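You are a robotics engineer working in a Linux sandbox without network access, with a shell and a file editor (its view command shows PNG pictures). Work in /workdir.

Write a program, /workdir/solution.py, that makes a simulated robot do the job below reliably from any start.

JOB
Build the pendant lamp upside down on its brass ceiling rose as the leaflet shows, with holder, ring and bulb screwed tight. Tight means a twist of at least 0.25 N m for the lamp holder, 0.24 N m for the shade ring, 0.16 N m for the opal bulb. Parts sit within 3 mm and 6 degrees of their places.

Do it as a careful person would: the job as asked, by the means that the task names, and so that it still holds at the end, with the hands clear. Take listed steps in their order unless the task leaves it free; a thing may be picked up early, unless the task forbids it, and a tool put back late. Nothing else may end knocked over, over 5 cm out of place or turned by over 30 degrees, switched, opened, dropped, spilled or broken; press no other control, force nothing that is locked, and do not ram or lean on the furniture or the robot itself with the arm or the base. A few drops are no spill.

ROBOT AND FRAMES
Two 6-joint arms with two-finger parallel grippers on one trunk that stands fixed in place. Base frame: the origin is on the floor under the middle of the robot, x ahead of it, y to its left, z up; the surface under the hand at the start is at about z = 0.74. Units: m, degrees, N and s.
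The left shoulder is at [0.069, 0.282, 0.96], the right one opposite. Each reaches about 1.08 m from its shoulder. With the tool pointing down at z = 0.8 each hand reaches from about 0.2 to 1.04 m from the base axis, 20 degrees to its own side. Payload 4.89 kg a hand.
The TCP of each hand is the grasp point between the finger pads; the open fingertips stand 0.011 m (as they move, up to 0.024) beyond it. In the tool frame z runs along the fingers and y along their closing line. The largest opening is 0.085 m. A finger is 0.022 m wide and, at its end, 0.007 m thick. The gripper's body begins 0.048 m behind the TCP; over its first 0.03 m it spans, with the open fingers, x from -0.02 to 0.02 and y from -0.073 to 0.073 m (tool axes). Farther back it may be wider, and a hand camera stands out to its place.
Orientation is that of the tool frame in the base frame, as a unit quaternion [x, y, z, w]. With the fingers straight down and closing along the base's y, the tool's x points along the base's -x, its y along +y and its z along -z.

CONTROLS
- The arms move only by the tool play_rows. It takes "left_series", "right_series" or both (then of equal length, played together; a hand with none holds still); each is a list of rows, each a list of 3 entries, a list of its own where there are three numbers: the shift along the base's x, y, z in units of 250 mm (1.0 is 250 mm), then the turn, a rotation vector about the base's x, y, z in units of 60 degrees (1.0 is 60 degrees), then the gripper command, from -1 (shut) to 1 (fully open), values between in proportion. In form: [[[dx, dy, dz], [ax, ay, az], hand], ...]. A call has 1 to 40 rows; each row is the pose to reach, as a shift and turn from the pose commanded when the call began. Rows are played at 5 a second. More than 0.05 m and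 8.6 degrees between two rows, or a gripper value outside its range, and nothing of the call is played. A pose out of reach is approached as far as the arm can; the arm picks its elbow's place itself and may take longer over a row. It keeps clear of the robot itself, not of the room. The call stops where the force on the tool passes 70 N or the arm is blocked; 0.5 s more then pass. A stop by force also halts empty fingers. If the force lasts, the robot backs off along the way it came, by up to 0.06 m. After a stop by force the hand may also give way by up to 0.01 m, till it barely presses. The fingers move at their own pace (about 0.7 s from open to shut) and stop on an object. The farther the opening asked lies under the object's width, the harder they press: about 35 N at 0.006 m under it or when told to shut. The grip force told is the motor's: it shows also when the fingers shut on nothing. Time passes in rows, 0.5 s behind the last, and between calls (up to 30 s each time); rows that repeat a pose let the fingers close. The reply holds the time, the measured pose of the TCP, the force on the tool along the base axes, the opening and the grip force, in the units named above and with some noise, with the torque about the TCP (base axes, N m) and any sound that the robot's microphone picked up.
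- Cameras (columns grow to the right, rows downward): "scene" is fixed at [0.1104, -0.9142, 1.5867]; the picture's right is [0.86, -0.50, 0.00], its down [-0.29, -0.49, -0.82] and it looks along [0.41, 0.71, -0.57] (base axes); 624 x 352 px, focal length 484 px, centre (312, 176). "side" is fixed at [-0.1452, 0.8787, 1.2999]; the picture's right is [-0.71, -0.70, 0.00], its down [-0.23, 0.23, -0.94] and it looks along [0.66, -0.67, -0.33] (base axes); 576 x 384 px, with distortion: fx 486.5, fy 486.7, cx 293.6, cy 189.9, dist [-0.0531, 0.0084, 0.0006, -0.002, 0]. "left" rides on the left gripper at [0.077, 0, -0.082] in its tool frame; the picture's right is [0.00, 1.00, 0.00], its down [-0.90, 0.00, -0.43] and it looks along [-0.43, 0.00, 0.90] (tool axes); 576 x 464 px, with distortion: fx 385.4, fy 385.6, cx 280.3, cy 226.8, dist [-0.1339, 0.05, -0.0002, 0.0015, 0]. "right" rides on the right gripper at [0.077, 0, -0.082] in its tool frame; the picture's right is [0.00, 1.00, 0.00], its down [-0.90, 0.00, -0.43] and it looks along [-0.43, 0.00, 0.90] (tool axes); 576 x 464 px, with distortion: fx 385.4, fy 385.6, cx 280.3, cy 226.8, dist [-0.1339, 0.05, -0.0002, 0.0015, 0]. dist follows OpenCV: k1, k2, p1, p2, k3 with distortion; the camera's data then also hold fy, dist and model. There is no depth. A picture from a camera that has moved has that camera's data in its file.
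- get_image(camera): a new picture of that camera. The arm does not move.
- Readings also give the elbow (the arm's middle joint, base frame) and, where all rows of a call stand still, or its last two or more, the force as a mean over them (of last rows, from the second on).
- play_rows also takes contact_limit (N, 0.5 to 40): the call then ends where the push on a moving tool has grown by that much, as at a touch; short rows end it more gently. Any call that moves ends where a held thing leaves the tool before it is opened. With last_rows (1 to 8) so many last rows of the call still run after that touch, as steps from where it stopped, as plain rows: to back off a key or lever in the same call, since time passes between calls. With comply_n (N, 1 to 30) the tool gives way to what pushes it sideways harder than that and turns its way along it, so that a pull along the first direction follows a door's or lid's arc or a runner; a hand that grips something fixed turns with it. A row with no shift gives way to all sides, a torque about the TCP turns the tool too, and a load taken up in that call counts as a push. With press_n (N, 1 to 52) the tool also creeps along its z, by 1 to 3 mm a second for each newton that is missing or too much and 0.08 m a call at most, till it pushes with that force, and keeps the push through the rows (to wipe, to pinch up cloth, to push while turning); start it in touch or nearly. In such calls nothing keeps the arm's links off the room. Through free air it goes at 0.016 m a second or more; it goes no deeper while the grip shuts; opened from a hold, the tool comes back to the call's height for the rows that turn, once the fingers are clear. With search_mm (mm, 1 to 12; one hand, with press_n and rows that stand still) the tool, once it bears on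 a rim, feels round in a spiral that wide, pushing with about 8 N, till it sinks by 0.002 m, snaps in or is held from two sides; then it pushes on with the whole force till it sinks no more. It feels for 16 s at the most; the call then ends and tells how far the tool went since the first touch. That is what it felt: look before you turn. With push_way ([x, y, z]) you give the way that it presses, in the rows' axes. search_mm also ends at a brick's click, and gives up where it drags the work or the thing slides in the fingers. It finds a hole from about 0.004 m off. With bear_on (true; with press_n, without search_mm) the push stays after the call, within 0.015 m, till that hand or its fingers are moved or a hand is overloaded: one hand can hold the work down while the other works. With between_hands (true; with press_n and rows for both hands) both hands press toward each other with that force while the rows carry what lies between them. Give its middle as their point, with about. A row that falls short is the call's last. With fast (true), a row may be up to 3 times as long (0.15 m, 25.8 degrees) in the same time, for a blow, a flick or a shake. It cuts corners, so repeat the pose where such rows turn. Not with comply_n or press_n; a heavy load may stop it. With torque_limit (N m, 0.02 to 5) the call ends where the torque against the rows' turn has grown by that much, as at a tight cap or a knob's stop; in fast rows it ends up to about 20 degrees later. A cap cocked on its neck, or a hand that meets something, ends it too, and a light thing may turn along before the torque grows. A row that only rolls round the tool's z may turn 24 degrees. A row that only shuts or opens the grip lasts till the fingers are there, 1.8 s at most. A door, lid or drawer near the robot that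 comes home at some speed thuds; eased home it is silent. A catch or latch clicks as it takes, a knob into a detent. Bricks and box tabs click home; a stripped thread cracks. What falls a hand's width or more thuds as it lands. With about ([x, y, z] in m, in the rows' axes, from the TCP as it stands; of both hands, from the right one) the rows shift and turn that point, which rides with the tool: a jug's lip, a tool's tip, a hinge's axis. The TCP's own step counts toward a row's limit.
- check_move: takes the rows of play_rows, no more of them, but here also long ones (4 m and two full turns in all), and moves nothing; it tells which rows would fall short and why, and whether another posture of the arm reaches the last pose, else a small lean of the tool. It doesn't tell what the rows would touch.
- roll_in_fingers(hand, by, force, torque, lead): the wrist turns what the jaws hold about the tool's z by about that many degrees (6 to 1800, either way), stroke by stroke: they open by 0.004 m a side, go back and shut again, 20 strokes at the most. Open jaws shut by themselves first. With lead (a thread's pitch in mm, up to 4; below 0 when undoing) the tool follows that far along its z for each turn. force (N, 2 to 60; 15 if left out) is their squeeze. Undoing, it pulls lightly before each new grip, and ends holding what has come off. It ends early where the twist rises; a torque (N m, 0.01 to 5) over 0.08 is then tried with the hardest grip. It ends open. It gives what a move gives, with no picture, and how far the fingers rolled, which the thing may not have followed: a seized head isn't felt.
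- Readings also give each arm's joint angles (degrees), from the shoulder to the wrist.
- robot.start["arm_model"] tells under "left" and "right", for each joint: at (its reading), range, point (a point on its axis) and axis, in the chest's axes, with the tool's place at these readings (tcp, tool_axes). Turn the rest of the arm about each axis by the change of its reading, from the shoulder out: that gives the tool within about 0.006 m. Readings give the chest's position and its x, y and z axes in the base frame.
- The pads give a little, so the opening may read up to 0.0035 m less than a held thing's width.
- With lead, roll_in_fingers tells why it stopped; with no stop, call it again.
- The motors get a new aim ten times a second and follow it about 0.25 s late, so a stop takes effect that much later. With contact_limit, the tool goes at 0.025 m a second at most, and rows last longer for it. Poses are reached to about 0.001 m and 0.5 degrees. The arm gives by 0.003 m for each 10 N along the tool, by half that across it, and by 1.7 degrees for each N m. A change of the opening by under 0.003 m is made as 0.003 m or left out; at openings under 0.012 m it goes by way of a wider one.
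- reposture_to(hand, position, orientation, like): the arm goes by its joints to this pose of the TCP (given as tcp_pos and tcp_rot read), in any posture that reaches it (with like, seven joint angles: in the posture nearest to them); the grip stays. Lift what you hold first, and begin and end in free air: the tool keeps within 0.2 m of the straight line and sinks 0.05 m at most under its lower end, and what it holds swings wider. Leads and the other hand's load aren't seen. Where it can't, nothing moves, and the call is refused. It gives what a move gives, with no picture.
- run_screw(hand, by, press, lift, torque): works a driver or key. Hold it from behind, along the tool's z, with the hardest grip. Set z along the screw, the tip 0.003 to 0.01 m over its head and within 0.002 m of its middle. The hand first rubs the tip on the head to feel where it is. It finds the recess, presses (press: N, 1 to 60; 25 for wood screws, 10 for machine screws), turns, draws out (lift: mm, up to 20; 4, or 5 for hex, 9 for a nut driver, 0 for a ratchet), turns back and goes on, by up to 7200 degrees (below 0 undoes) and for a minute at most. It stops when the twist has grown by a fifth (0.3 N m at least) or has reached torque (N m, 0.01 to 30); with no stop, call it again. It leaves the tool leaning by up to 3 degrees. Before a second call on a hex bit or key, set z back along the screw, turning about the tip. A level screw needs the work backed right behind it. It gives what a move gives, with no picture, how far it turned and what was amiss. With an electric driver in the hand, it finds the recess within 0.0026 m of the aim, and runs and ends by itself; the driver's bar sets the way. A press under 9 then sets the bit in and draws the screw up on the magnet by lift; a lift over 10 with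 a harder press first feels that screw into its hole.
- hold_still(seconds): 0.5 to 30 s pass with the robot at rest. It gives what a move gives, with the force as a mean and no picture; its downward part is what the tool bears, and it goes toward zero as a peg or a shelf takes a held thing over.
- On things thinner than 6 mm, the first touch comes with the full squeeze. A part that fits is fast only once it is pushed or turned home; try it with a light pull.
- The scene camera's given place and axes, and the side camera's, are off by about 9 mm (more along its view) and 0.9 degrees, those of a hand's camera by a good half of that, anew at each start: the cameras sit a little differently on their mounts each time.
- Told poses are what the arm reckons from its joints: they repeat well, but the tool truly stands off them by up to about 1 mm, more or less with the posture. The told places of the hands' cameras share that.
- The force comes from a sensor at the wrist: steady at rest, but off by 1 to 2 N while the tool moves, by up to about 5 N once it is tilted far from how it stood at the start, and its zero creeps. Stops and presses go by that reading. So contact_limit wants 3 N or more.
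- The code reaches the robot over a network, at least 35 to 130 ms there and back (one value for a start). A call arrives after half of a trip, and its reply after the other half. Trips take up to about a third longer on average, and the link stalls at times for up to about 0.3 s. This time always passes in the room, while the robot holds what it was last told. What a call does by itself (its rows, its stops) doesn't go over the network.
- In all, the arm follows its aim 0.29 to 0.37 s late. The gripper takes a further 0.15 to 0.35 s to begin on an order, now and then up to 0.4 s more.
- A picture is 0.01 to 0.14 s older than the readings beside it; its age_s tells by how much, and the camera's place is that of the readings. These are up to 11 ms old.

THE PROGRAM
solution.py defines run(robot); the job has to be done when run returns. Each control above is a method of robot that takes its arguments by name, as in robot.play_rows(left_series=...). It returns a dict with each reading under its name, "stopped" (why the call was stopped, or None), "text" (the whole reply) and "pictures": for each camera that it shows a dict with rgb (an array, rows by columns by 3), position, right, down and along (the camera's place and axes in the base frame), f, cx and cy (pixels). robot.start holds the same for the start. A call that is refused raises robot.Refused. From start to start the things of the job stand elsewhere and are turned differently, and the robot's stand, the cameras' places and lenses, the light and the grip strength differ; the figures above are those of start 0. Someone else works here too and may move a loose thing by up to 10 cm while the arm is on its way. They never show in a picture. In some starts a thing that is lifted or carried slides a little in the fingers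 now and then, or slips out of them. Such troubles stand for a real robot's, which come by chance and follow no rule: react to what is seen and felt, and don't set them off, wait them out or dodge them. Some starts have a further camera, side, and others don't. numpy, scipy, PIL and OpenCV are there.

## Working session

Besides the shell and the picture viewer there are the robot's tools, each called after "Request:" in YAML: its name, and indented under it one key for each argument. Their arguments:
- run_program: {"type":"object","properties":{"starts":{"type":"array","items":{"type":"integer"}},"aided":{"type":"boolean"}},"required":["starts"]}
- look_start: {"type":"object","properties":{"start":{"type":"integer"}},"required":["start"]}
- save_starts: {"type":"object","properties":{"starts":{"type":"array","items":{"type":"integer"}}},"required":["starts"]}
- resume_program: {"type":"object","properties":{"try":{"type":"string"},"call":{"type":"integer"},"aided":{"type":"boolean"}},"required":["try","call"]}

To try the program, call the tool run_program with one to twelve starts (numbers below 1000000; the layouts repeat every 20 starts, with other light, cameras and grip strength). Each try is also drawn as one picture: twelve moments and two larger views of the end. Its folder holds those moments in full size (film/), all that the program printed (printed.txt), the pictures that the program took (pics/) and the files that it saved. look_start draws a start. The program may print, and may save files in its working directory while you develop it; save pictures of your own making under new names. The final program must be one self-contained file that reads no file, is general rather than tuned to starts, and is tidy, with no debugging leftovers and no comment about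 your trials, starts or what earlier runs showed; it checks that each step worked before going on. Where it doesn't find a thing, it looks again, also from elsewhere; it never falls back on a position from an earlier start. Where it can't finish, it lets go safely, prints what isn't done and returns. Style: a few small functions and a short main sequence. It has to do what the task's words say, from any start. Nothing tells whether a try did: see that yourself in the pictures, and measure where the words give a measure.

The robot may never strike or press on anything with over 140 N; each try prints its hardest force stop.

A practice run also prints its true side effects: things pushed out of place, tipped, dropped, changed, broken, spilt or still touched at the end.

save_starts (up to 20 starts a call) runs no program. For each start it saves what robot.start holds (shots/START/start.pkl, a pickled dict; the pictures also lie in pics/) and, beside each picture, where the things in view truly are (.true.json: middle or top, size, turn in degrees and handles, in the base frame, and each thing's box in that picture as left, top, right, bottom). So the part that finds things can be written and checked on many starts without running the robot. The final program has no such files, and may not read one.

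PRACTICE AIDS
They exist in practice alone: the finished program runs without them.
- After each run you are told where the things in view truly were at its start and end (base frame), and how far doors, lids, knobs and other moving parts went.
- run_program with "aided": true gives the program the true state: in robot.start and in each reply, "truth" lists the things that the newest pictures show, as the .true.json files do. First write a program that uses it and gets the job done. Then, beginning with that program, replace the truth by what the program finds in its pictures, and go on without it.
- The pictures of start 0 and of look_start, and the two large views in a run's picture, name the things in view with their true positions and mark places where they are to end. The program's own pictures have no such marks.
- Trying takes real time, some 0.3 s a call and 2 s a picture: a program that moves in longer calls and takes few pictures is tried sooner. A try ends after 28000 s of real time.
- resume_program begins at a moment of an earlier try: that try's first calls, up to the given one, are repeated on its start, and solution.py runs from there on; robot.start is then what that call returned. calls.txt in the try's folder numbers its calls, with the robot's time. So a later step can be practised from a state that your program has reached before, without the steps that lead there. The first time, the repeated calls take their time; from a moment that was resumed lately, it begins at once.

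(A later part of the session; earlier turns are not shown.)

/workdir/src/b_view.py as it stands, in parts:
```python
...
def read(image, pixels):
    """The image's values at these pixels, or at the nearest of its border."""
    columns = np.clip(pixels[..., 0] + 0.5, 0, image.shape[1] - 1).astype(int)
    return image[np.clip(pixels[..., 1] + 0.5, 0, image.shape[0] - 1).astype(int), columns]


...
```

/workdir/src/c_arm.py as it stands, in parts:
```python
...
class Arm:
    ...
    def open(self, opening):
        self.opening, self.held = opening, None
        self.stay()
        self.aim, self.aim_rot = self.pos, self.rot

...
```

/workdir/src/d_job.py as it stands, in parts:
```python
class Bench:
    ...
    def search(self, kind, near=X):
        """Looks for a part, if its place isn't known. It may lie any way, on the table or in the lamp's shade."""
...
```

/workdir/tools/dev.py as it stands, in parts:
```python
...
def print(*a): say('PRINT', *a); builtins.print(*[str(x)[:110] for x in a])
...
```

```bash
cd /workdir; for s in 62 64 66; do echo == $s; grep "site\|PRINT\|recognise <gasket\|press_home" runs/035_start$s/trace.txt | grep -v "site \[0. 0. 0.\]" | sed 's/PRINT Trouble: //; s/  */ /g' | cut -c1-140; done; grep -B14 "PRINT Trouble: the right arm" runs/035_start62/trace.txt | cut -c1-110;  grep -B6 "didn't get hold" runs/035_start6[26]/trace.txt | cut -c24-130
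```

```text
== 62
570 recognise <gasket [886.8 135.7 15. ] s0.88> 0.94
581 the left arm stopped in row 4 (left hand): the held thing left the tool; the commanded pose is now the measured one.
636 recognise <gasket [882.1 100.8 4.2] ax [-0.02 0. 1. ] s0.82> 0.93
646 test drop gasket.
708 recognise <gasket [781.5 -40.6 -0.7] ax [-0. -0.01 1. ] s0.86> 0.91
715 the fingers didn't get hold of the gasket.
755 recognise <gasket [783.6 -40.8 -0.7] ax [-0. -0.01 1. ] s0.81> 0.92
838 recognise <gasket [881.8 225.2 14.6] ax [-0.01 -0. 1. ] s0.92> 0.91
850 test drop gasket.
914 site [-30. 124. 0.] <rose [674.9 -84.1 0. ] s0.00> {'gasket': 50, 'bulb': 175, 'ring': 215, 'block': 175}
928 site [-30. 124. 0.] <rose [674.8 -84.3 0. ] s0.00> {'gasket': 50, 'bulb': 175, 'ring': 215, 'block': 175}
992 recognise <gasket [715.4 -52. 0. ] s0.80> 0.88
1002 the right arm stopped in row 2 (right hand): the held thing left the tool; the commanded pose is now the measured one.
1062 site [-1. 46. 0.] <rose [645.3 39.1 0. ] s0.00> {'gasket': 121, 'bulb': 299, 'ring': 220, 'block': 299}
1090 site [-1. 46. 0.] <rose [645.4 39.1 0. ] s0.00> {'gasket': 121, 'bulb': 299, 'ring': 220, 'block': 299}
1126 recognise <gasket [717.2 -58.6 -1.3] ax [-0.05 -0.02 1. ] s0.79> 0.91
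1186 test drop ring.
1223 site [-5. 64. 0.] <rose [644.5 85.6 0. ] s0.00> {'ring': 125, 'bulb': 345, 'block': 345}
1240 site [-5. 65. 0.] <rose [644.8 85.4 0. ] s0.00> {'ring': 125, 'bulb': 345, 'block': 345}
1702 PRINT The lamp is built.
== 64
118 site [-32. -21. 0.] <rose [800.9 97.1 0. ] s0.86> {'collar': 148, 'ring': 136, 'spacer': 280, 'sleeve': 275, 'gasket': 265, 'shade': 264
132 site [-32. -20. 0.] <rose [800.5 96.9 0. ] s0.00> {'collar': 149, 'ring': 137, 'spacer': 279, 'sleeve': 275, 'gasket': 265, 'shade': 264
509 recognise <gasket [878.7 256. 16.7] ax [-0.01 0. 1. ] s0.92> 0.93
522 test drop gasket.
580 recognise <gasket [865.1 221.8 6. ] ax [-0.01 0. 1. ] s0.83> 0.91
612 >> press_home left gasket
692 recognise <gasket [886.8 346.6 16.4] ax [-0. -0. 1.] s0.93> 0.95
705 test drop gasket.
770 recognise <gasket [719.5 312.4 1.5] ax [-0.01 0. 1. ] s0.87> 0.92
802 >> press_home left gasket
824 the gasket isn't on its seat.
837 >> press_home left gasket
885 test drop ring.
955 site [-67. -36. 0.] <rose [769.9 77.3 0. ] s0.00> {'ring': 85, 'bulb': 306, 'block': 305}
967 site [-66. -36. 0.] <rose [769.8 77.4 0. ] s0.00> {'ring': 85, 'bulb': 306, 'block': 305}
1554 PRINT The lamp is built.
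== 66
524 recognise <gasket [879.1 189.3 15. ] s0.94> 0.93
536 test drop gasket.
582 recognise <gasket [868.6 118.2 0.8] ax [-0.04 -0.03 1. ] s0.85> 0.87
590 the fingers didn't get hold of the gasket.
626 recognise <gasket [869.1 118.7 0.8] ax [-0.04 -0.02 1. ] s0.77> 0.87
700 recognise <gasket [877.6 281.4 14.8] ax [-0.01 -0. 1. ] s0.95> 0.93
712 test drop gasket.
747 site [ 33. -93. 0.] <rose [625.9 153. 0. ] s0.00> {'gasket': 86, 'bulb': 365, 'ring': 420, 'block': 365}
764 site [ 33. -93. 0.] <rose [626.2 152.8 0. ] s0.00> {'gasket': 86, 'bulb': 365, 'ring': 419, 'block': 365}
796 recognise <gasket [676.6 223.1 0. ] s0.89> 0.89
851 test drop ring.
896 site [ 0. 55. 0.] <rose [658.7 59.9 0. ] s0.00> {'ring': 119, 'bulb': 270, 'block': 270}
912 site [-0. 55. 0.] <rose [658.8 60.1 0. ] s0.00> {'ring': 119, 'bulb': 270, 'block': 270}
1420 PRINT The lamp is built.
976   look 80
976   plan <gasket [715.6 -51.6  -2. ] ax [-0.05 -0.01  1.  ] s1.00> right cost 6.8 [90. -7. -3.] [ 0.64 73.29
985     play 504  r [737.2 -54.  951.2] tilt 7.2 F [-1.   0.9  1.1] T -0.03 gap 18.7 0.1 w 73.2  
992     play 505 conta=8 r [737.5 -53.7 798.5] tilt 7.2 F [-0.8  0.   1.1] T -0.01 gap 18.7 0.2 w 73.1  
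992   look 81
992   recognise <gasket [715.4 -52.    0. ] s0.80> 0.88
994     play 507  r [738.6 -54.1 778.3] tilt 6.2 F [-0.4  0.5  0.8] T -0.01 gap 18.7 0.0 w 73.3  
995     play 508  r [738.7 -54.1 778.3] tilt 6.3 F [-0.6  0.4  1.1] T -0.01 gap 18.7 0.1 w 73.3  
996     play 509  r [738.8 -55.3 778.2] tilt 6.3 F [-0.6  0.3  1.6] T -0.01 gap 18.7 0.1 w 73.4  
997     play 510  r [739.4 -54.2 778.4] tilt 6.3 F [-0.4  0.2  1.3] T 0.0 gap 18.7 0.0 w 73.3  
999     play 511 conta=4 r [739.4 -54.  765. ] tilt 6.2 F [-1.   0.5  2.2] T -0.01 gap 18.7 0.0 w 73.3  
1000     play 512  r [739.6 -53.9 765.9] tilt 6.4 F [0.2 1.6 4. ] T -0.09 gap 9.7 32.8 w 73.2  
1002     play 513  r [739.6 -54.  765.9] tilt 6.4 F [0.2 1.6 3.8] T -0.08 gap 9.7 32.9 w 73.2  
1002     play 514  r [739.  -54.2 784.7] tilt 6.2 F [-0.6  0.3  0.6] T -0.04 gap 0.0 26.9 w 73.3 stop 2 (right
1002 PRINT Trouble: the right arm stopped in row 2 (right hand): the held thing left the tool; the commanded p
txt-708   look 54
txt-708   recognise <gasket [781.5 -40.6  -0.7] ax [-0.   -0.01  1.  ] s0.86> 0.91
txt-710     play 366  r [801.8 -52.7 777.3] tilt 0.6 F [-0.5 -0.1  0.9] T 0.02 gap 18.5 0.0 w 43.3  
txt-711     play 367 conta=4 r [802.1 -52.8 765.4] tilt 0.6 F [-1.1  0.3  0.8] T 0.01 gap 18.5 0.0 w 43.3  
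txt-713     play 368  r [802.2 -52.9 767.8] tilt 0.5 F [0.4 0.8 1.8] T -0.01 gap 0.0 27.0 w 43.3 stop 1 (ri
txt-715     play 369  r [802.2 -52.9 767.8] tilt 0.6 F [0.2 0.7 1. ] T 0.0 gap 0.0 26.8 w 43.3  
txt:715 PRINT Trouble: the fingers didn't get hold of the gasket.

txt-584     play 354  l [884.4 100.6 775.1] tilt 2.9 F [-0.4  0.6 -0.1] T 0.0 gap 18.9 0.1 w 57.9  
txt-585     play 355  l [884.4 100.6 775. ] tilt 2.9 F [-0.1  0.7  0. ] T 0.0 gap 18.9 0.1 w 57.9  
txt-586     play 356  l [884.4 100.6 775. ] tilt 2.9 F [-0.3  0.7 -0.1] T 0.0 gap 18.9 0.1 w 57.9  
txt-587     play 357 conta=4 l [883.5 101.  768.9] tilt 2.9 F [-0.6  0.4 -0.3] T -0.01 gap 18.9 0.0 w 57.8 
txt-588     play 358  l [883.5 101.  768.9] tilt 2.9 F [-0.5  0.6 -0.4] T -0.01 gap 0.0 20.5 w 57.9  
txt-590     play 359  l [883.5 101.  768.9] tilt 2.9 F [-0.3  0.3 -0.3] T 0.0 gap 0.0 19.9 w 57.9  
txt:590 PRINT Trouble: the fingers didn't get hold of the gasket.
```

```bash
cd /workdir && cat > tools/gp.py <<'E'
# low gasket picks and their outcome
import glob,re,sys
for f in sorted(sum((glob.glob(f'/workdir/runs/{g}/trace.txt') for g in sys.argv[1:]),[])):
    T=open(f).read().split('\n')
    for i,l in enumerate(T):
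        m=re.search(r'recognise <gasket \[ *\S+ +\S+ +([-\d.]+) *\]( ax \[.*\])?',l)
        if not m or float(m[1])>8 or 'plan' in T[i+1]: continue
        j=next((j for j in range(i,len(T)) if 'conta=4' in T[j]),None)
        if j is None: continue
        o=[]
        for x in T[j:j+6]:
            k=re.search(r' ([\d.]+) *\] tilt (\S+) F \[.* (\S+) *\] T \S+ gap (\S+) \S+ w \S+ (stop)?',x)
            if not k: o.append('FAIL' if 'PRINT' in x else 'ok'); break
            o.append(f"{k[1]} F{k[3]} g{k[4]}{'*' if k[5] else ''}"); tilt=k[2]
        print(f[14:25],m[1],'t'+tilt,' | '.join(o))
E
python3 tools/gp.py '02*' '03*'; grep "play 368" runs/035_start62/trace.txt | cut -c90-250
```

```text
020_start30 0. t0.5 779. F2.7 g19.3 | 779.2 F3.1 g10.1 | 779.2 F3.3 g10.1 | 837.9 F-0.8 g10.1 | ok
020_start30 0. t0.5 779. F2.7 g19.3 | 779.2 F3.1 g10.1 | 779.2 F3.3 g10.1 | 837.9 F-0.8 g10.1 | ok
020_start30 0. t0.4 779.1 F2.2 g18.8 | 779.4 F3.3 g10.1 | 779.4 F3.3 g10.1 | 837.7 F-0.3 g10.1 | ok
020_start30 0. t23.9 771. F1.9 g18.5* | FAIL
020_start30 0. t23.9 771. F1.9 g18.5* | FAIL
020_start30 0. t23.9 771. F1.9 g18.5* | FAIL
020_start30 0. t24.1 775.6 F1.4 g19.3* | FAIL
020_start30 0. t0.3 769.2 F3.1 g19.3* | FAIL
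020_start30 0. t0.3 769.2 F3.1 g19.3* | FAIL
020_start30 0. t0.3 769.2 F3.1 g19.3* | FAIL
020_start30 0. t0.4 764.6 F0.9 g18.8* | 764.8 F0.6 g10.1 | 764.8 F0.3 g10.1 | 824.3 F0. g10.1 | ok
020_start35 0. t0.2 778.9 F1.6 g18.8 | 778.8 F2.5 g10.0 | 778.8 F2.9 g10.0 | 837.4 F-0.5 g10.0 | ok
020_start36 0. t0.1 779.1 F2.1 g18.4 | 779.1 F3.3 g10.0 | 779.1 F3. g10.0 | 838.2 F0.1 g10.0 | ok
020_start36 0. t0.1 779.1 F2.1 g18.4 | 779.1 F3.3 g10.0 | 779.1 F3. g10.0 | 838.2 F0.1 g10.0 | ok
020_start36 0. t0.3 778.8 F2.9 g19.2 | 778.9 F3.9 g9.6 | 778.9 F3.6 g9.6 | 837.2 F0.2 g9.6 | ok
020_start36 0. t0.3 778.8 F2.9 g19.2 | 778.9 F3.9 g9.6 | 778.9 F3.6 g9.6 | 837.2 F0.2 g9.6 | ok
020_start36 0. t0.3 778.8 F2.9 g19.2 | 778.9 F3.9 g9.6 | 778.9 F3.6 g9.6 | 837.2 F0.2 g9.6 | ok
020_start36 0. t0.3 778.8 F2.9 g19.2 | 778.9 F3.9 g9.6 | 778.9 F3.6 g9.6 | 837.2 F0.2 g9.6 | ok
020_start36 0. t0.3 778.8 F2.9 g19.2 | 778.9 F3.9 g9.6 | 778.9 F3.6 g9.6 | 837.2 F0.2 g9.6 | ok
020_start36 0. t0.3 778.8 F2.9 g19.2 | 778.9 F3.9 g9.6 | 778.9 F3.6 g9.6 | 837.2 F0.2 g9.6 | ok
020_start36 0. t0.3 778.8 F2.9 g19.2 | 778.9 F3.9 g9.6 | 778.9 F3.6 g9.6 | 837.2 F0.2 g9.6 | ok
020_start36 0. t0.3 778.8 F2.9 g19.2 | 778.9 F3.9 g9.6 | 778.9 F3.6 g9.6 | 837.2 F0.2 g9.6 | ok
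020_start36 0. t0.3 778.8 F2.9 g19.2 | 778.9 F3.9 g9.6 | 778.9 F3.6 g9.6 | 837.2 F0.2 g9.6 | ok
020_start36 0. t0.3 778.8 F2.9 g19.2 | 778.9 F3.9 g9.6 | 778.9 F3.6 g9.6 | 837.2 F0.2 g9.6 | ok
020_start36 0. t0.3 778.8 F2.9 g19.2 | 778.9 F3.9 g9.6 | 778.9 F3.6 g9.6 | 837.2 F0.2 g9.6 | ok
020_start36 -0. t0.3 778.8 F2.9 g19.2 | 778.9 F3.9 g9.6 | 778.9 F3.6 g9.6 | 837.2 F0.2 g9.6 | ok
020_start36 0. t0.3 778.8 F2.9 g19.2 | 778.9 F3.9 g9.6 | 778.9 F3.6 g9.6 | 837.2 F0.2 g9.6 | ok
020_start36 0. t0.3 778.8 F2.9 g19.2 | 778.9 F3.9 g9.6 | 778.9 F3.6 g9.6 | 837.2 F0.2 g9.6 | ok
020_start39 0. t0.5 778.7 F3.3 g19.2 | 778.8 F3.1 g9.6 | 778.8 F3.2 g9.6 | 837.8 F0.4 g9.6 | ok
020_start39 0. t0.2 778.8 F0.1 g19.6 | 778.9 F1.6 g10.0 | 778.9 F1.6 g10.0 | 838.4 F-0.8 g10.0 | ok
020_start39 0. t0.2 778.8 F0.1 g19.6 | 778.9 F1.6 g10.0 | 778.9 F1.6 g10.0 | 838.4 F-0.8 g10.0 | ok
021_start40 7.7 t0.5 779. F1.8 g19.7* | 779.2 F1.7 g9.7 | 779.2 F1.8 g9.7 | 839.1 F-0.1 g9.7 | ok
025_start46 -1.6 t3.2 765.3 F0.7 g18.5* | FAIL
025_start46 -0.2 t1.1 764.7 F0.4 g19.2* | 764.8 F0.1 g10.0 | 764.8 F0. g10.0 | 824.3 F-0.8 g10.0 | ok
033_start60 7.7 t14.3 771.6 F2.3 g18.8 | 771.4 F2.6 g9.3 | 771.4 F2.4 g9.3 | 830.6 F-0.4 g9.3 | ok
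033_start60 4.2 t0.6 769.3 F0.8 g18.8* | 769.5 F0.8 g9.9 | 769.5 F0.8 g9.9 | 829.5 F-1.2 g9.9 | ok
033_start61 4.3 t1.1 768.8 F1.8 g19.1* | 769. F1.9 g9.9 | 769. F1.2 g9.9 | 828.4 F0.4 g9.9 | ok
033_start62 4. t10.1 770. F4.1 g19.1 | 769.9 F3.8 g9.7 | 769.9 F4.4 g9.7 | 827.9 F0. g9.7 | ok
033_start62 0. t0.1 763.8 F2. g18.7 | 763.9 F3.7 g9.9 | 763.9 F3.6 g9.9 | 823.8 F-0.2 g9.9 | ok
033_start64 7.4 t15.1 771.7 F3.1 g19.6 | 771.7 F3.3 g9.9 | 771.7 F3.5 g9.9 | 829.8 F-0.4 g9.9 | ok
033_start66 2.7 t6.8 766. F0.4 g19.2* | 766.2 F0.3 g10.0 | 766.2 F0.6 g10.0 | 790.5 F-0.8 g0.0* | FAIL
033_start66 1. t6.3 765.5 F0. g19.2* | FAIL
033_start66 1. t6.2 765.9 F0.7 g19.2* | FAIL
033_start66 1. t6.5 765.9 F0.4 g19.2* | FAIL
035_start62 4.2 t1.2 769.2 F1.6 g18.7* | 769.4 F1.1 g9.9 | 769.4 F1. g9.9 | 828.9 F0. g9.9 | ok
035_start62 -0.7 t0.6 765.4 F0.8 g18.5 | 767.8 F1.8 g0.0* | 767.8 F1. g0.0 | FAIL
035_start62 -0.7 t0.5 764. F0.6 g19.1 | 764.1 F0.3 g9.2 | 764.1 F0.5 g9.2 | 824.2 F0.3 g9.2 | ok
035_start62 0. t6.2 765. F2.2 g18.7 | 765.9 F4. g9.7 | 765.9 F3.8 g9.7 | 784.7 F0.6 g0.0* | FAIL
035_start62 -1.3 t2.8 765. F2.8 g18.7 | 764.8 F2.6 g9.2 | 764.8 F3.1 g9.2 | 824.2 F0.1 g9.2 | ok
035_start64 6. t0.8 769.6 F0.3 g18.7* | 769.7 F0.1 g9.9 | 769.7 F0.2 g9.9 | 829.7 F-0.7 g9.9 | ok
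035_start64 1.5 t0.6 764.6 F0.1 g19.1 | 764.7 F0. g9.9 | 764.7 F0. g9.9 | 824. F-1. g9.9 | ok
035_start66 0.8 t2.9 768.9 F-0.3 g18.9 | 768.9 F-0.4 g0.0 | 768.9 F-0.3 g0.0 | FAIL
035_start66 0.8 t2.7 764.9 F0.6 g18.9 | 764.8 F2.9 g10.0 | 764.8 F2.4 g10.0 | 824.5 F-0.6 g10.0 | ok
035_start66 0. t0.0 764.1 F0.1 g18.9 | 764.2 F0.2 g10.0 | 764.2 F0. g10.0 | 824.4 F-0.7 g10.0 | ok
3.3 stop 1 (right): the held thing left the tool; the commanded pose is now the measured one 
```

```bash
cd /workdir && cat mk.sh && wc -l src/* && cat src/d_job.py
```

```text
#!/bin/bash
cd /workdir; cat src/a_*.py src/b_*.py src/c_*.py src/d_*.py "$@" tools/dev.py > solution.py; python3 -m py_compile solution.py
  187 src/a_shapes.py
  273 src/b_view.py
  159 src/c_arm.py
  552 src/d_job.py
 1171 total
class Bench:
    """The two arms and what is known of the table: the lamp from its rose up, and the loose things."""

    def __init__(self, robot):
        self.arms = [Arm(robot, "left"), Arm(robot, "right")]
        self.troubles = (Trouble, ValueError, robot.Refused)
        self.lamp, self.loose, self.boards, self.tried = [], [], [], []
        self.top, self.spots = TABLE + 0.1, None

    def things(self):
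        return self.lamp + self.loose + self.boards

    def known(self, kind):
        return [body for body in self.loose if body.kind == kind]

    def lacks(self, kind):
        return sum(body.kind == kind for body in self.lamp + self.loose) < 1 + (kind == "gasket")

    def travel(self, arm, pos, rot, opening=0.085):
        """Sends the other arm home and takes this one to a pose."""
        for other in self.arms:
            if other is not arm and np.linalg.norm(other.pos - other.home) > 0.01:
                self.hop(other, other.home, DOWN)
        self.hop(arm, pos, rot, opening)

    def hop(self, arm, pos, rot, opening=0.085):
        """Goes up, over the top of everything and down again. Empty fingers take the opening on the way."""
        hang = 0 if arm.held is None else max(-r.apply(cloud([arm.held]))[:, 2].min() for r in (rot, arm.rot))
        ceiling = self.top + max(hang, 0.025) + 0.02 if apart(arm.aim, pos) > 0.01 else max(pos[2], arm.aim[2])
        over, wrist = arm.in_reach(at_height(pos, max(ceiling, pos[2])), rot), arm.posture(pos, rot)[1]
        arm.rise(ceiling)
        arm.opening = arm.opening if arm.held else opening
        if abs(wrist - arm.wrist) > 100:  # the short way round might run the wrist into its stop
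            arm.spin(-arm.wrist, pace=8 if arm.held else 20)
            arm.go(over, rot * turn(UP, wrist), speed=0.1 if arm.held else 0.2)
        arm.go(over, rot, speed=0.1 if arm.held else 0.2)
        if np.linalg.norm(arm.aim - pos) > 2 * MM:
            need(arm.go(pos, rot, contact_limit=8), f"the {arm.side} hand met something on its way down")

    def survey(self, arm, sweep=0):
        """Pictures of the arm's half of the table; each sweep takes them from other places."""
        x, z, ys = [(0.62, 0.45, (0.24, 0.42, 0.06)), (0.72, 0.38, (0.5, 0.32, 0.14, -0.04)), (0.52, 0.38, (0.48, 0.26, 0.02))][sweep]
        rot, views = turn(Y, 15) * DOWN, []
        for y in ys:
            self.travel(arm, np.array([x, y * arm.sign, TABLE + z]) - rot.apply(CAMERA_AT), rot)
            views.append(arm.look())
        return views

    def take_stock(self, groups, enough):
        """Updates the loose things from the groups of sightings that score enough."""
        seen = sorted((group[0] for group in groups if group[0].score > enough), key=lambda body: -body.score)
        candidates, self.loose = seen + self.loose, []
        for body in candidates:
            if self.lacks(body.kind) and all(apart(other.middle, body.middle) > 0.035 for other in self.known(body.kind)):
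                self.loose.append(body)

    def sweeps(self, near):
        """Surveys, one after the other, first by the arm that is nearer to a place."""
        for sweep in range(3):
            for arm in sorted(self.arms, key=lambda arm: apart(arm.shoulder, near)):
                yield self.survey(arm, sweep)

    def search(self, kind, near=X):
        """Looks for a part, if its place isn't known. It may lie any way, on the table or in the lamp's shade."""
        if not self.lacks(kind):
            return
        floors = [TABLE] + [part.foot[2] + 4 * MM for part in self.lamp if part.kind == "shade"]
        shapes, groups = [poses for floor in floors for poses in resting(kind, floor)], []
        for views, enough in zip(self.sweeps(near), (0.7, 0.55, 0.55, 0.45, 0.45, 0.35)):
            self.take_stock(landmarks(views, [[body] for body in self.loose], self.lamp), 0.65)
            groups += landmarks(views, shapes, self.lamp + [body for body in self.loose if body.kind != kind], refine_freely)
            self.take_stock(groups, enough)
            if not self.lacks(kind):
                break
        need(self.known(kind), f"the {kind} is nowhere to be seen")


def gasket_board(gaskets):
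    """The board under the gaskets, roughly: each lies on a bar that runs across it."""
    for gasket, other in permutations(gaskets, 2):
        foot, across = at_height(gasket.foot, TABLE), unit(np.cross(UP, gasket.foot - other.foot))
        yield Body("board", foot)
        yield Body("bar", foot + UP * 0.009 - across * 0.038, across)


def spots_among(things):
    """A grid of places on the table between the outermost things."""
    middles = np.array([thing.middle[:2] for thing in things])
    xs, ys = (np.arange(low + 0.03, high - 0.03, 0.005) for low, high in zip(middles.min(0), middles.max(0)))
    return np.array([(x, y, TABLE) for x in xs for y in ys] + [(*middles.mean(0), TABLE)])


def get_bearings(bench):
    """Learns how each hand's camera sits on its mount, and where the things are."""
    pictures = []
    for arm in bench.arms:
        bench.hop(arm, arm.home, DOWN)
    for arm in bench.arms:
        for sweep in range(3):
            views = bench.survey(arm, sweep)
            groups = landmarks(views, [resting(kind)[0] for kind in ("rose", "gallery", "block", "ring")])
            things = sorted((group[0] for group in groups), key=lambda body: body.kind != "rose")
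            for thing in things[sweep:sweep + 1]:
                hub = arm.in_reach(at_height(thing.foot, TABLE + 0.2), DOWN) - UP * 0.055
                for yaw in (-80, 0, 80):
                    bench.travel(arm, hub, turn(UP, yaw) * DOWN)
                    views.append(arm.look())
            mount = calibrate(views) if things[sweep:] else None
            if mount is not None:
                break
        need(mount is not None, f"the {arm.side} camera's pictures don't agree")
        arm.mount = mount
        pictures += [View(view.picture, view.tcp, view.gap, mount, view.grey) for view in views]
    bench.take_stock(landmarks(pictures, [resting(kind)[0] for kind in PARTS]), 0.5)
    need(bench.loose, "no parts are in sight")
    bench.boards, bench.spots = list(gasket_board(bench.known("gasket"))), spots_among(bench.loose)


def spread(kind):
    """The opening with which the fingers go round a part."""
    return PARTS[kind].width + {"gasket": 0.011, "bulb": 0.012}.get(kind, 0.016)


def side_grasps(body):
    """Poses of the TCP in which a part that doesn't stand can be taken to be turned up, each with a cost."""
    heading, round_head = np.degrees(np.arctan2(body.axis[1], body.axis[0])), body.kind == "bulb"
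    centre = body.along({"bulb": 0.0515, "holder": 0.009 if body.tilt > 140 else 0.041}.get(body.kind, body.height / 2))
    beyond = tip_reach(PARTS[body.kind].width) - (0.013 if round_head else 0.003)
    if round_head:
        swivels = [(turn(UP, skew), abs(skew) / 8) for skew in range(-36, 37, 12)]
    else:
        ends = (0, 180) if body.kind in REVERSIBLE else [0]
        swivels = [(turn(body.axis, roll) * turn(UP, end), 0) for roll in range(0, 360, 15) for end in ends]
    for lean, flip, (swivel, cost) in product(range(0, 50, 10), (0, 180), swivels):
        rot = swivel * turn(UP, heading) * turn(Y, lean) * turn(UP, flip) * DOWN
        _, askew, steep = rot.as_matrix()[2]
        if abs(askew) < 0.3 and steep < -0.7:
            yield centre - rot.apply(UP) * beyond, rot, cost + (40 - lean) / 8 + 8 * abs(askew) + 6 * (bool(flip) == round_head)


def top_grasps(body):
    """The same for a standing part. A gasket wants a square hand, at its high side."""
    part, thin, slant = PARTS[body.kind], body.kind == "gasket", Rot.align_vectors([body.axis], [UP])[0]
    for lean, yaw, side in product((0, -6, -12, -18, -26, 12, 24), range(0, 360, 15), {part.off_axis, -part.off_axis}):
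        rot = slant * turn(UP, yaw) * turn(Y, lean) * DOWN
        tips = body.along(part.tips + (0 if thin else 0.008 * abs(np.sin(np.radians(lean))))) + rot.apply(Y * side)
        tips[2] = max(tips[2], TABLE)
        yield tips - rot.apply(UP) * tip_reach(part.width), rot, abs(lean) / (2 if thin else 5) - 200 * rot.apply(Y * side)[2]


def upright_pose(held, foot, yaw, most=70):
    """The pose of the TCP that stands a held part at a place, as upright as a lean of so many degrees allows."""
    lean = Rot.align_vectors([UP], [DOWN.apply(held.axis)])[0].as_rotvec(degrees=True)
    rot = turn(UP, yaw) * turn(lean, min(np.linalg.norm(lean), most)) * DOWN
    return foot - rot.apply(held.foot), rot


def plan_grasp(bench, body, goal):
    """The cost, arm and pose with which a part is best taken, to be stood up at the goal."""
    tree, options = obstacles([thing for thing in bench.things() if thing is not body]), []
    for pos, rot, cost in top_grasps(body) if body.tilt < 35 or PARTS[body.kind].off_axis else side_grasps(body):
        cost += 2 * sum((rot * old.inv()).magnitude() < 0.3 for old in bench.tried)
        held = body.moved(-pos, rot.inv(), pos)
        ends = [upright_pose(held, goal, yaw) for yaw in (-60, -20, 20, 60)]
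        for arm in bench.arms:
            strain = arm.strain(pos + UP * 0.06, rot) + min(arm.strain(*end) for end in ends)
            options.append((cost + strain + arm.crowding(tree, pos, rot, spread(body.kind)), arm, pos, rot))
    return min(options, key=lambda option: option[0])


def recognise(view, body, others):
    """The part in a close picture, in whichever rest it lies near its supposed place, or None."""
    found = [refine_freely(view, guess, 8 * MM, others) for guess in [body] + [body.flipped()] * (body.kind in ("gallery", "holder"))]
    if found[0].support < 0.75:
        seen = (new for poses in resting(body.kind) for new in sightings(view, poses, others, refine_freely))
        found += [new for new in seen if apart(new.middle, body.middle) < 0.04]
    best = max(found, key=lambda new: new.support)
    return best if best.support > 0.5 and view.paint(best, others) > 0.25 else None


def approach(bench, kind, goal=None):
    """Brings an open hand over a loose part and looks; returns the arm, the part and the pose to take it in."""
    bench.search(kind)
    for _ in range(5):
        old = min(bench.known(kind), key=lambda body: apart(body.middle, X if goal is None else goal))
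        cost, arm, pos, rot = plan_grasp(bench, old, old.foot if goal is None else goal)
        if cost < 100:
            bench.travel(arm, at_height(pos, cloud([old])[:, 2].max() + 0.055), rot, spread(kind))
        bench.loose.remove(old)
        need(cost < 100, f"the {kind} is out of reach")
        body = recognise(arm.look(), old, bench.lamp + bench.loose)
        if body is None:
            bench.search(kind, old.middle)
            continue
        bench.loose.append(body)
        spin = Rot.align_vectors([body.axis], [old.axis])[0]
        pos, rot = body.foot + spin.apply(pos - old.foot), spin * rot
        if apart(body.middle, old.middle) < 0.008 and spin.magnitude() < 0.2 and arm.strain(pos, rot) < 100:
            return arm, body, pos, rot
    raise Trouble(f"the {kind} isn't where it seems to be")


def pick(bench, kind, goal):
    """Takes a loose part up; returns the arm that holds it."""
    arm, body, pos, rot = approach(bench, kind, goal)
    bench.tried.append(rot)
    arm.settle(at_height(pos, arm.pos[2] - 0.02), rot)
    arm.touch_down(pos[2])
    need(arm.pos[2] < pos[2] + 3 * MM, f"the fingers met something on their way to the {kind}")
    arm.shut_on(kind)
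    held = body.moved(-arm.pos, arm.rot.inv(), arm.pos)
    arm.held, arm.source = held.flipped() if kind in REVERSIBLE and held.axis[2] > 0 else held, (pos, rot)
    bench.loose.remove(body)
    arm.go(arm.aim + UP * 0.06, speed=0.06)
    need(arm.grips(kind), f"the {kind} slipped out of the fingers")
    return arm


def set_down(bench, arm, z):
    """Lowers what the hand holds to where the TCP has this height, and lets go."""
    arm.touch_down(z - 4 * MM)
    bench.loose.append(arm.load())
    arm.open(spread(arm.held.kind))


def tip_up(bench, arm):
    """Sets the held part down where the table is clear, turned toward upright as far as the hand may lean."""
    tree, options = obstacles(bench.things()), []
    spot = bench.spots[np.argmax(np.minimum(tree.query(bench.spots)[0], 0.1) - 0.2 * abs(apart(bench.spots, arm.shoulder) - 0.62))]
    for most, yaw in product((50, 40, 30), range(-180, 180, 15)):
        pos, rot = upright_pose(arm.held, spot, yaw, most)
        pos[2] = TABLE - rot.apply(cloud([arm.held]))[:, 2].min()
        cost = arm.strain(pos, rot) + arm.crowding(tree, pos, rot, spread(arm.held.kind)) + (rot * arm.rot.inv()).magnitude()
        options.append((cost - most / 5, pos, rot))
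    _, pos, rot = min(options, key=lambda option: option[0])
    bench.travel(arm, pos + UP * 0.03, rot)
    set_down(bench, arm, pos[2])


def fetch(bench, kind, goal):
    """Takes a part up from above; one that has fallen over is first stood up, a quarter turn at a time."""
    for _ in range(5):
        arm = pick(bench, kind, goal)
        if arm.held.tilt > 150:
            return arm
        tip_up(bench, arm)
    raise Trouble(f"the {kind} doesn't stay on its foot")


def check_hold(arm, view, others):
    """Measures how the part now sits in the fingers; returns it in the base frame, without support if it doesn't show."""
    x, y, z = view.tool.as_matrix().T
    old = best = arm.held.moved(view.tcp, view.tool, np.zeros(3))
    pivot, rock = view.tcp + z * {"bulb": 0.008, "gasket": 0.021}.get(old.kind, 0.016), 2 * (old.kind == "gasket")
    slips = np.random.default_rng(0).normal(size=(80, 4)) * np.linspace(0, 1, 80)[:, None] * [7 * MM, 35, 6, 10 * rock]
    for sag, swing, twist, cock in slips:
        guess = old.moved(-UP * abs(sag), turn(y, swing) * turn(z, twist) * turn(x, cock), pivot)
        guess = slide(view, guess, x * 4 * MM, y * 2 * MM, others)
        guess = fit(view, guess, freedoms([x * 3 * MM, y * 2 * MM, z * 2 * MM], [y * 3, x * (1 + rock)]), others)
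        if guess.support > max(best.support + 0.04, 0.58):
            best = guess
        if best.support > 0.7:
            break
    arm.held = best.moved(-view.tcp, view.tool.inv(), view.tcp)
    return best


def follow(view, stack, others=()):
    """Shifts a stack of parts to where the picture shows it; tells whether it does."""
    guide = next((i for i, body in enumerate(stack) if body.kind == "holder"), 0)
    widest, found = np.argmax([body.radius for body in stack]), False
    for i in (widest, guide):
        rest = [*stack[:i], *stack[i + 1:], *others]
        new = refine(view, stack[i], MM if found else 8 * MM, rest)
        if new.support > 0.55 and view.paint(new, rest) > 0.3:
            stack[:], found = [body.moved(new.foot - stack[i].foot) for body in stack], True
    return found


def find_stack(bench, stack):
    """Looks over the table for a stack that has been moved."""
    widest = max(stack, key=lambda body: body.radius)
    for views in bench.sweeps(widest.foot):
        best = max((new for view in views for new in sightings(view, [widest])), key=lambda new: new.score, default=None)
        if best is not None and best.score > 0.25:
            stack[:] = [body.moved(best.foot - widest.foot) for body in stack]
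            return
    raise Trouble(f"the {widest.kind} is nowhere to be seen")


def best_yaw(bench, arm, stack, step, shunned):
    """The heading of the hand with which the held part is best lowered onto the stack."""
    tree = obstacles([thing for thing in bench.things() if thing not in stack[1:]])
    return min(range(-150, 151, 10), key=lambda yaw: sum(abs(yaw - other) < 35 for other in shunned)
               + arm.strain(*upright_pose(arm.held, stack[0].along(step.mouth + 0.03), yaw))
               + arm.crowding(tree, *upright_pose(arm.held, stack[0].along(step.rest), yaw), spread(step.kind)))


def line_up(bench, arm, stack, step):
    """Carries the held part to just over the stack's mouth, by what the camera shows of both."""
    low, shunned = step.mouth + 0.015, []
    hover = high = max(low, cloud(stack)[:, 2].max() - TABLE + 0.014)
    for _ in range(6):
        yaw = best_yaw(bench, arm, stack, step, shunned)
        bench.travel(arm, *upright_pose(arm.held, stack[0].along(hover), yaw))
        view, seen = arm.look(), list(stack)
        need(arm.grips(step.kind), f"the {step.kind} slipped out of the fingers")
        load = check_hold(arm, view, stack)
        need(arm.held.tilt > 180 - step.lean, f"the {step.kind} has turned in the fingers")
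        if not follow(view, seen, [load]):
            find_stack(bench, stack)
            hover, shunned = high, shunned + [yaw]
            continue
        if view.tool.apply(UP)[2] < -0.88 or apart(seen[0].foot, stack[0].foot) > 3 * MM:  # a slanting look places it less well
            stack[:] = seen
        if not load.support:
            shunned.append(yaw)
        elif load.tilt < 3 and apart(load.foot, stack[0].foot) < 5 * MM and hover == low:
            return arm.settle(*upright_pose(arm.held, stack[0].along(step.mouth + 0.005), yaw))
        hover = low
    raise Trouble(f"the {step.kind} can't be lined up")


def insert(bench, arm, stack, step):
    """Lowers the held part onto or into the stack till it rests there, and lets go."""
    for attempt in range(4):
        line_up(bench, arm, stack, step)
        rest = arm.pos[2] - arm.load().foot[2] + TABLE + step.rest
        arm.touch_down(rest - 6 * MM)
        if arm.pos[2] > rest + 2.5 * MM and arm.grips(step.kind):
            if attempt:
                arm.stay(3, press_n=5, search_mm=3, push_way=[0, 0, -1])
            arm.touch_down(rest - 6 * MM)
        if arm.pos[2] < rest + 2.5 * MM or not arm.grips(step.kind):
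            arm.open(PARTS[step.kind].width + (0.008 if step.kind == "gasket" else 0.014))
            return
    raise Trouble(f"the {step.kind} doesn't go on")


def measure(view, lamp, step):
    """The step's part as a picture shows it on the lamp, anywhere from its seat up to the mouth, or None."""
    found = []
    for z in np.arange(step.seat, step.mouth + 4 * MM, 6 * MM):
        guess = slide(view, Body(step.kind, lamp[0].along(z)), UP * 3 * MM, view.tool.apply(Y) * MM, lamp)
        found.append(fit(view, guess, freedoms([X * MM, Y * MM, UP * 3 * MM]), lamp))
    if step.kind == "gasket" and max(body.support for body in found) < 0.7:  # it may have stuck at a slant
        slants = [(turn(UP, yaw) * turn(Y, tilt)).apply(UP) for yaw in range(0, 360, 30) for tilt in (15, 30)]
        found += [refine_freely(view, Body(step.kind, lamp[0].along(step.mouth - 0.007), axis), 3 * MM, lamp) for axis in slants]
    enough = {"collar": 0.41, "ring": 0.53, "shade": 0.53}.get(step.kind, 0.62)
    found = [body for body in found if body.support > enough and body.foot[2] > TABLE + step.seat - 2.5 * MM]
    return max((body for body in found if view.paint(body, lamp) > 0.25), key=lambda body: body.support, default=None)


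def inspect(bench, step, wrist=0):
    """Looks at the lamp with the nearer hand, first with the wrist at this angle; returns the arm and the step's part, if seen."""
    seen = False
    for angle in (wrist, wrist - 50, wrist - 100):
        arm = min(bench.arms, key=lambda arm: apart(arm.shoulder, bench.lamp[0].foot) + 0.1 * apart(arm.pos, bench.lamp[0].foot))
        part = Body(step.kind, bench.lamp[0].along(step.rest))
        over = at_height(part.foot, max(TABLE + step.mouth, part.foot[2] + part.height) + 0.03)
        bench.travel(arm, over, turn(UP, angle - arm.posture(over, DOWN)[1]) * DOWN, max(spread(step.kind), 0.06))
        view = arm.look()
        seen = follow(view, bench.lamp, [part])
        if not seen:
            find_stack(bench, bench.lamp)
        elif body := measure(view, bench.lamp, step):
            return arm, body
    need(seen, "the lamp isn't where it seems to be")
    return arm, None


def take_hold(arm, body):
    """Grips a part on the lamp from straight above; returns the twist that the idle wrist reads."""
    part = PARTS[body.kind]
    pos = body.along(part.tips + tip_reach(part.width))
    arm.settle(at_height(pos, arm.aim[2]), arm.aim_rot)
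    arm.touch_down(pos[2])
    need(arm.pos[2] < pos[2] + 3 * MM, f"the fingers met something on their way to the {body.kind}")
    arm.stay(3)
    idle = arm.torque[2]
    arm.shut_on(body.kind)
    return idle


def let_go(arm, kind):
    """Takes the push off without turning back, and opens."""
    arm.go(at_height(arm.aim, max(arm.aim[2], arm.pos[2] - MM)))
    arm.open(PARTS[kind].width + 0.014)


def tighten(arm, body, twist):
    """Turns a snug part on in small steps, pressing so that the rose holds on the table; tells whether it is tight."""
    idle, z, felt, press = take_hold(arm, body), arm.pos[2], [0], 8
    for _ in range(30):
        arm.spin(-4, pace=2.1, press_n=min(press, 28))
        if arm.pos[2] < z - 4 * MM:  # the fingers have slid down
            let_go(arm, body.kind)
            arm.rise(z + 2 * MM)
            idle, press = take_hold(arm, body), 8
            continue
        felt, press = felt + [arm.torque[2] - idle], press + 1
        if felt[-1] > twist and max(felt[:-1]) > 0.86 * twist:
            return True
    return False


def screw(bench, step):
    """Screws a part that rests on its thread down to its seat, and tight with as much to spare as the grip allows."""
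    snug, tight, spare = False, False, 1.5
    for _ in range(14):
        arm, body = inspect(bench, step, 60 if snug else 160)
        need(body, f"the {step.kind} isn't on its thread")
        body = Body(step.kind, at_height(bench.lamp[0].foot, max(body.foot[2], TABLE + step.seat)))
        if snug and body.foot[2] < TABLE + step.seat + 2 * MM:
            tight, spare = tighten(arm, body, spare * step.twist), max(spare - 0.125, 1.25)
        else:
            take_hold(arm, body)
            if snug:  # it binds above its seat
                arm.spin(100, pace=12, press_n=2)
            snug = not arm.spin(-160 - arm.wrist, pace=12, press_n=5, torque_limit=0.1)
        let_go(arm, step.kind)
        if tight:
            return
    raise Trouble(f"the {step.kind} doesn't get tight")


def press_home(bench, arm, body, step):
    """Pushes a gasket that has stuck down the holder with the fingertips, its high side first."""
    over, heading = bench.lamp[0].along(step.mouth + 0.045), np.degrees(np.arctan2(body.axis[1], body.axis[0]))
    rot = min((turn(UP, heading + side) * DOWN for side in (90, -90)), key=lambda rot: arm.strain(over, rot))
    bench.travel(arm, over, rot, 0.043)
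    arm.settle(over, rot)
    for _ in range(3):
        arm.go(at_height(arm.aim, TABLE + step.seat + body.height + tip_reach(arm.opening)), speed=0.01, contact_limit=12)


def fit_part(bench, step):
    """One step of the leaflet, checked with the camera. A second try first sees how far the first has come."""
    body = inspect(bench, step)[1] if bench.tried else None
    if body is None or body.foot[2] > TABLE + step.rest + 2.5 * MM:
        if body:
            bench.loose.append(body)
        else:
            bench.search(step.kind)
            make_room(bench, step)
            if step.kind == "bulb":
                stand_bulb(bench)
        arm = fetch(bench, step.kind, bench.lamp[0].along(step.mouth + 0.03))
        try:
            insert(bench, arm, bench.lamp, step)
        finally:
            bench.top = max(bench.top, TABLE + step.mouth + Body(step.kind, UP).height)
    if step.twist:
        screw(bench, step)
    arm, body = inspect(bench, step)
    if step.kind == "gasket" and body and body.foot[2] > TABLE + step.seat + 2 * MM:
        press_home(bench, arm, body, step)
        body = inspect(bench, step)[1]
    need(body and body.foot[2] < TABLE + step.seat + 2.5 * MM, f"the {step.kind} isn't on its seat")
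    bench.lamp.append(Body(step.kind, bench.lamp[0].along(step.seat)))
    bench.top = cloud(bench.lamp)[:, 2].max()


def stand_bulb(bench):
    """Stands the bulb, if it lies, in its wooden block, from where it can be taken from above."""
    if approach(bench, "bulb")[1].tilt > 45:
        block = [approach(bench, "block")[1]]
        insert(bench, pick(bench, "bulb", block[0].along(0.06)), block, INTO_BLOCK)
        bench.loose = [body for body in bench.loose if body.kind != "block"]
        bench.loose += block + [Body("bulb", block[0].along(INTO_BLOCK.seat))]
        need(approach(bench, "bulb")[1].tilt < 45, "the bulb doesn't stand in its block")


def building_site(bench):
    """A place to which the lamp has a free way, that the arms reach well and where the shade hangs over no loose part."""
    rose = bench.lamp[0]
    spots = np.r_[[rose.foot], bench.spots]
    reach = np.array([apart(spots, arm.shoulder) for arm in bench.arms])
    cost = apart(spots, rose.foot) + 8 * np.maximum(reach.max(0) - 0.865, 0) + 30 * np.maximum(reach.min(0) - 0.845, 0)
    for kind in ("ring", "bulb", "gasket"):
        room = np.max([apart(spots, body.middle) for body in bench.known(kind)] or [1], axis=0)
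        cost += 10 * np.maximum(0.16 - room, 0)
    tree = cKDTree(cloud(bench.loose + bench.boards)[:, :2])
    for spot in spots[np.argsort(cost)[:np.sum(cost < cost[0] - 0.2)]]:
        room = tree.query(np.linspace(rose.foot, spot, 12)[:, :2])[0] - rose.radius
        if room.min() >= min(room[0], 0.004) and room[-1] > 0.015:
            return spot
    return rose.foot


def make_room(bench, step):
    """Leaves the lamp where there is room to go on, or else shifts it there, just off the table."""
    if step.handle is None or apart(building_site(bench), bench.lamp[0].foot) < MM:
        return
    arm = inspect(bench, step)[0]
    shift = building_site(bench) - bench.lamp[0].foot
    handle = next(part for part in bench.lamp if part.kind == step.handle)
    take_hold(arm, handle.moved(UP * 0.01) if step.handle == "holder" else handle)
    z = arm.pos[2]
    arm.go(arm.aim + UP * 0.008, speed=0.02)
    arm.go(arm.aim + shift, speed=0.04)
    arm.touch_down(z - 2 * MM)
    arm.open(spread(step.handle))
    bench.lamp = [part.moved(shift) for part in bench.lamp]


def find_rose(bench):
    bench.lamp = [approach(bench, "rose")[1]]
    bench.loose.remove(bench.lamp[0])


def free_hands(bench):
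    """Puts down what a hand still holds, the large parts where they came from, and opens both."""
    for arm in bench.arms:
        if arm.held is None or arm.squeeze < 8 or arm.gap < 1.5 * MM:
            arm.open(min(arm.gap + 0.012, 0.085))
        elif arm.held.kind in ("rose", "shade", "bulb"):
            pos, rot = arm.source
            bench.travel(arm, pos + UP * 0.03, rot)
            set_down(bench, arm, pos[2])
        else:
            tip_up(bench, arm)


def retire(bench):
    free_hands(bench)
    for arm in bench.arms:
        bench.hop(arm, arm.home, DOWN)


def persist(bench, task, *details):
    """Tries a task a few times; tells whether it was done."""
    bench.tried = []
    for attempt in range(5):
        try:
            if attempt:
                free_hands(bench)
            task(bench, *details)
            return True
        except bench.troubles as trouble:
            print(f"Trouble: {trouble}.")
    return False


def run(robot):
    bench, todo = Bench(robot), list(STEPS)
    if persist(bench, get_bearings) and persist(bench, find_rose):
        persist(bench, stand_bulb)
        while todo and persist(bench, fit_part, todo[0]):
            todo.pop(0)
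    persist(bench, retire)
    print("Not fitted: " + ", ".join(step.kind for step in todo) + "." if todo else "The lamp is built.")
```

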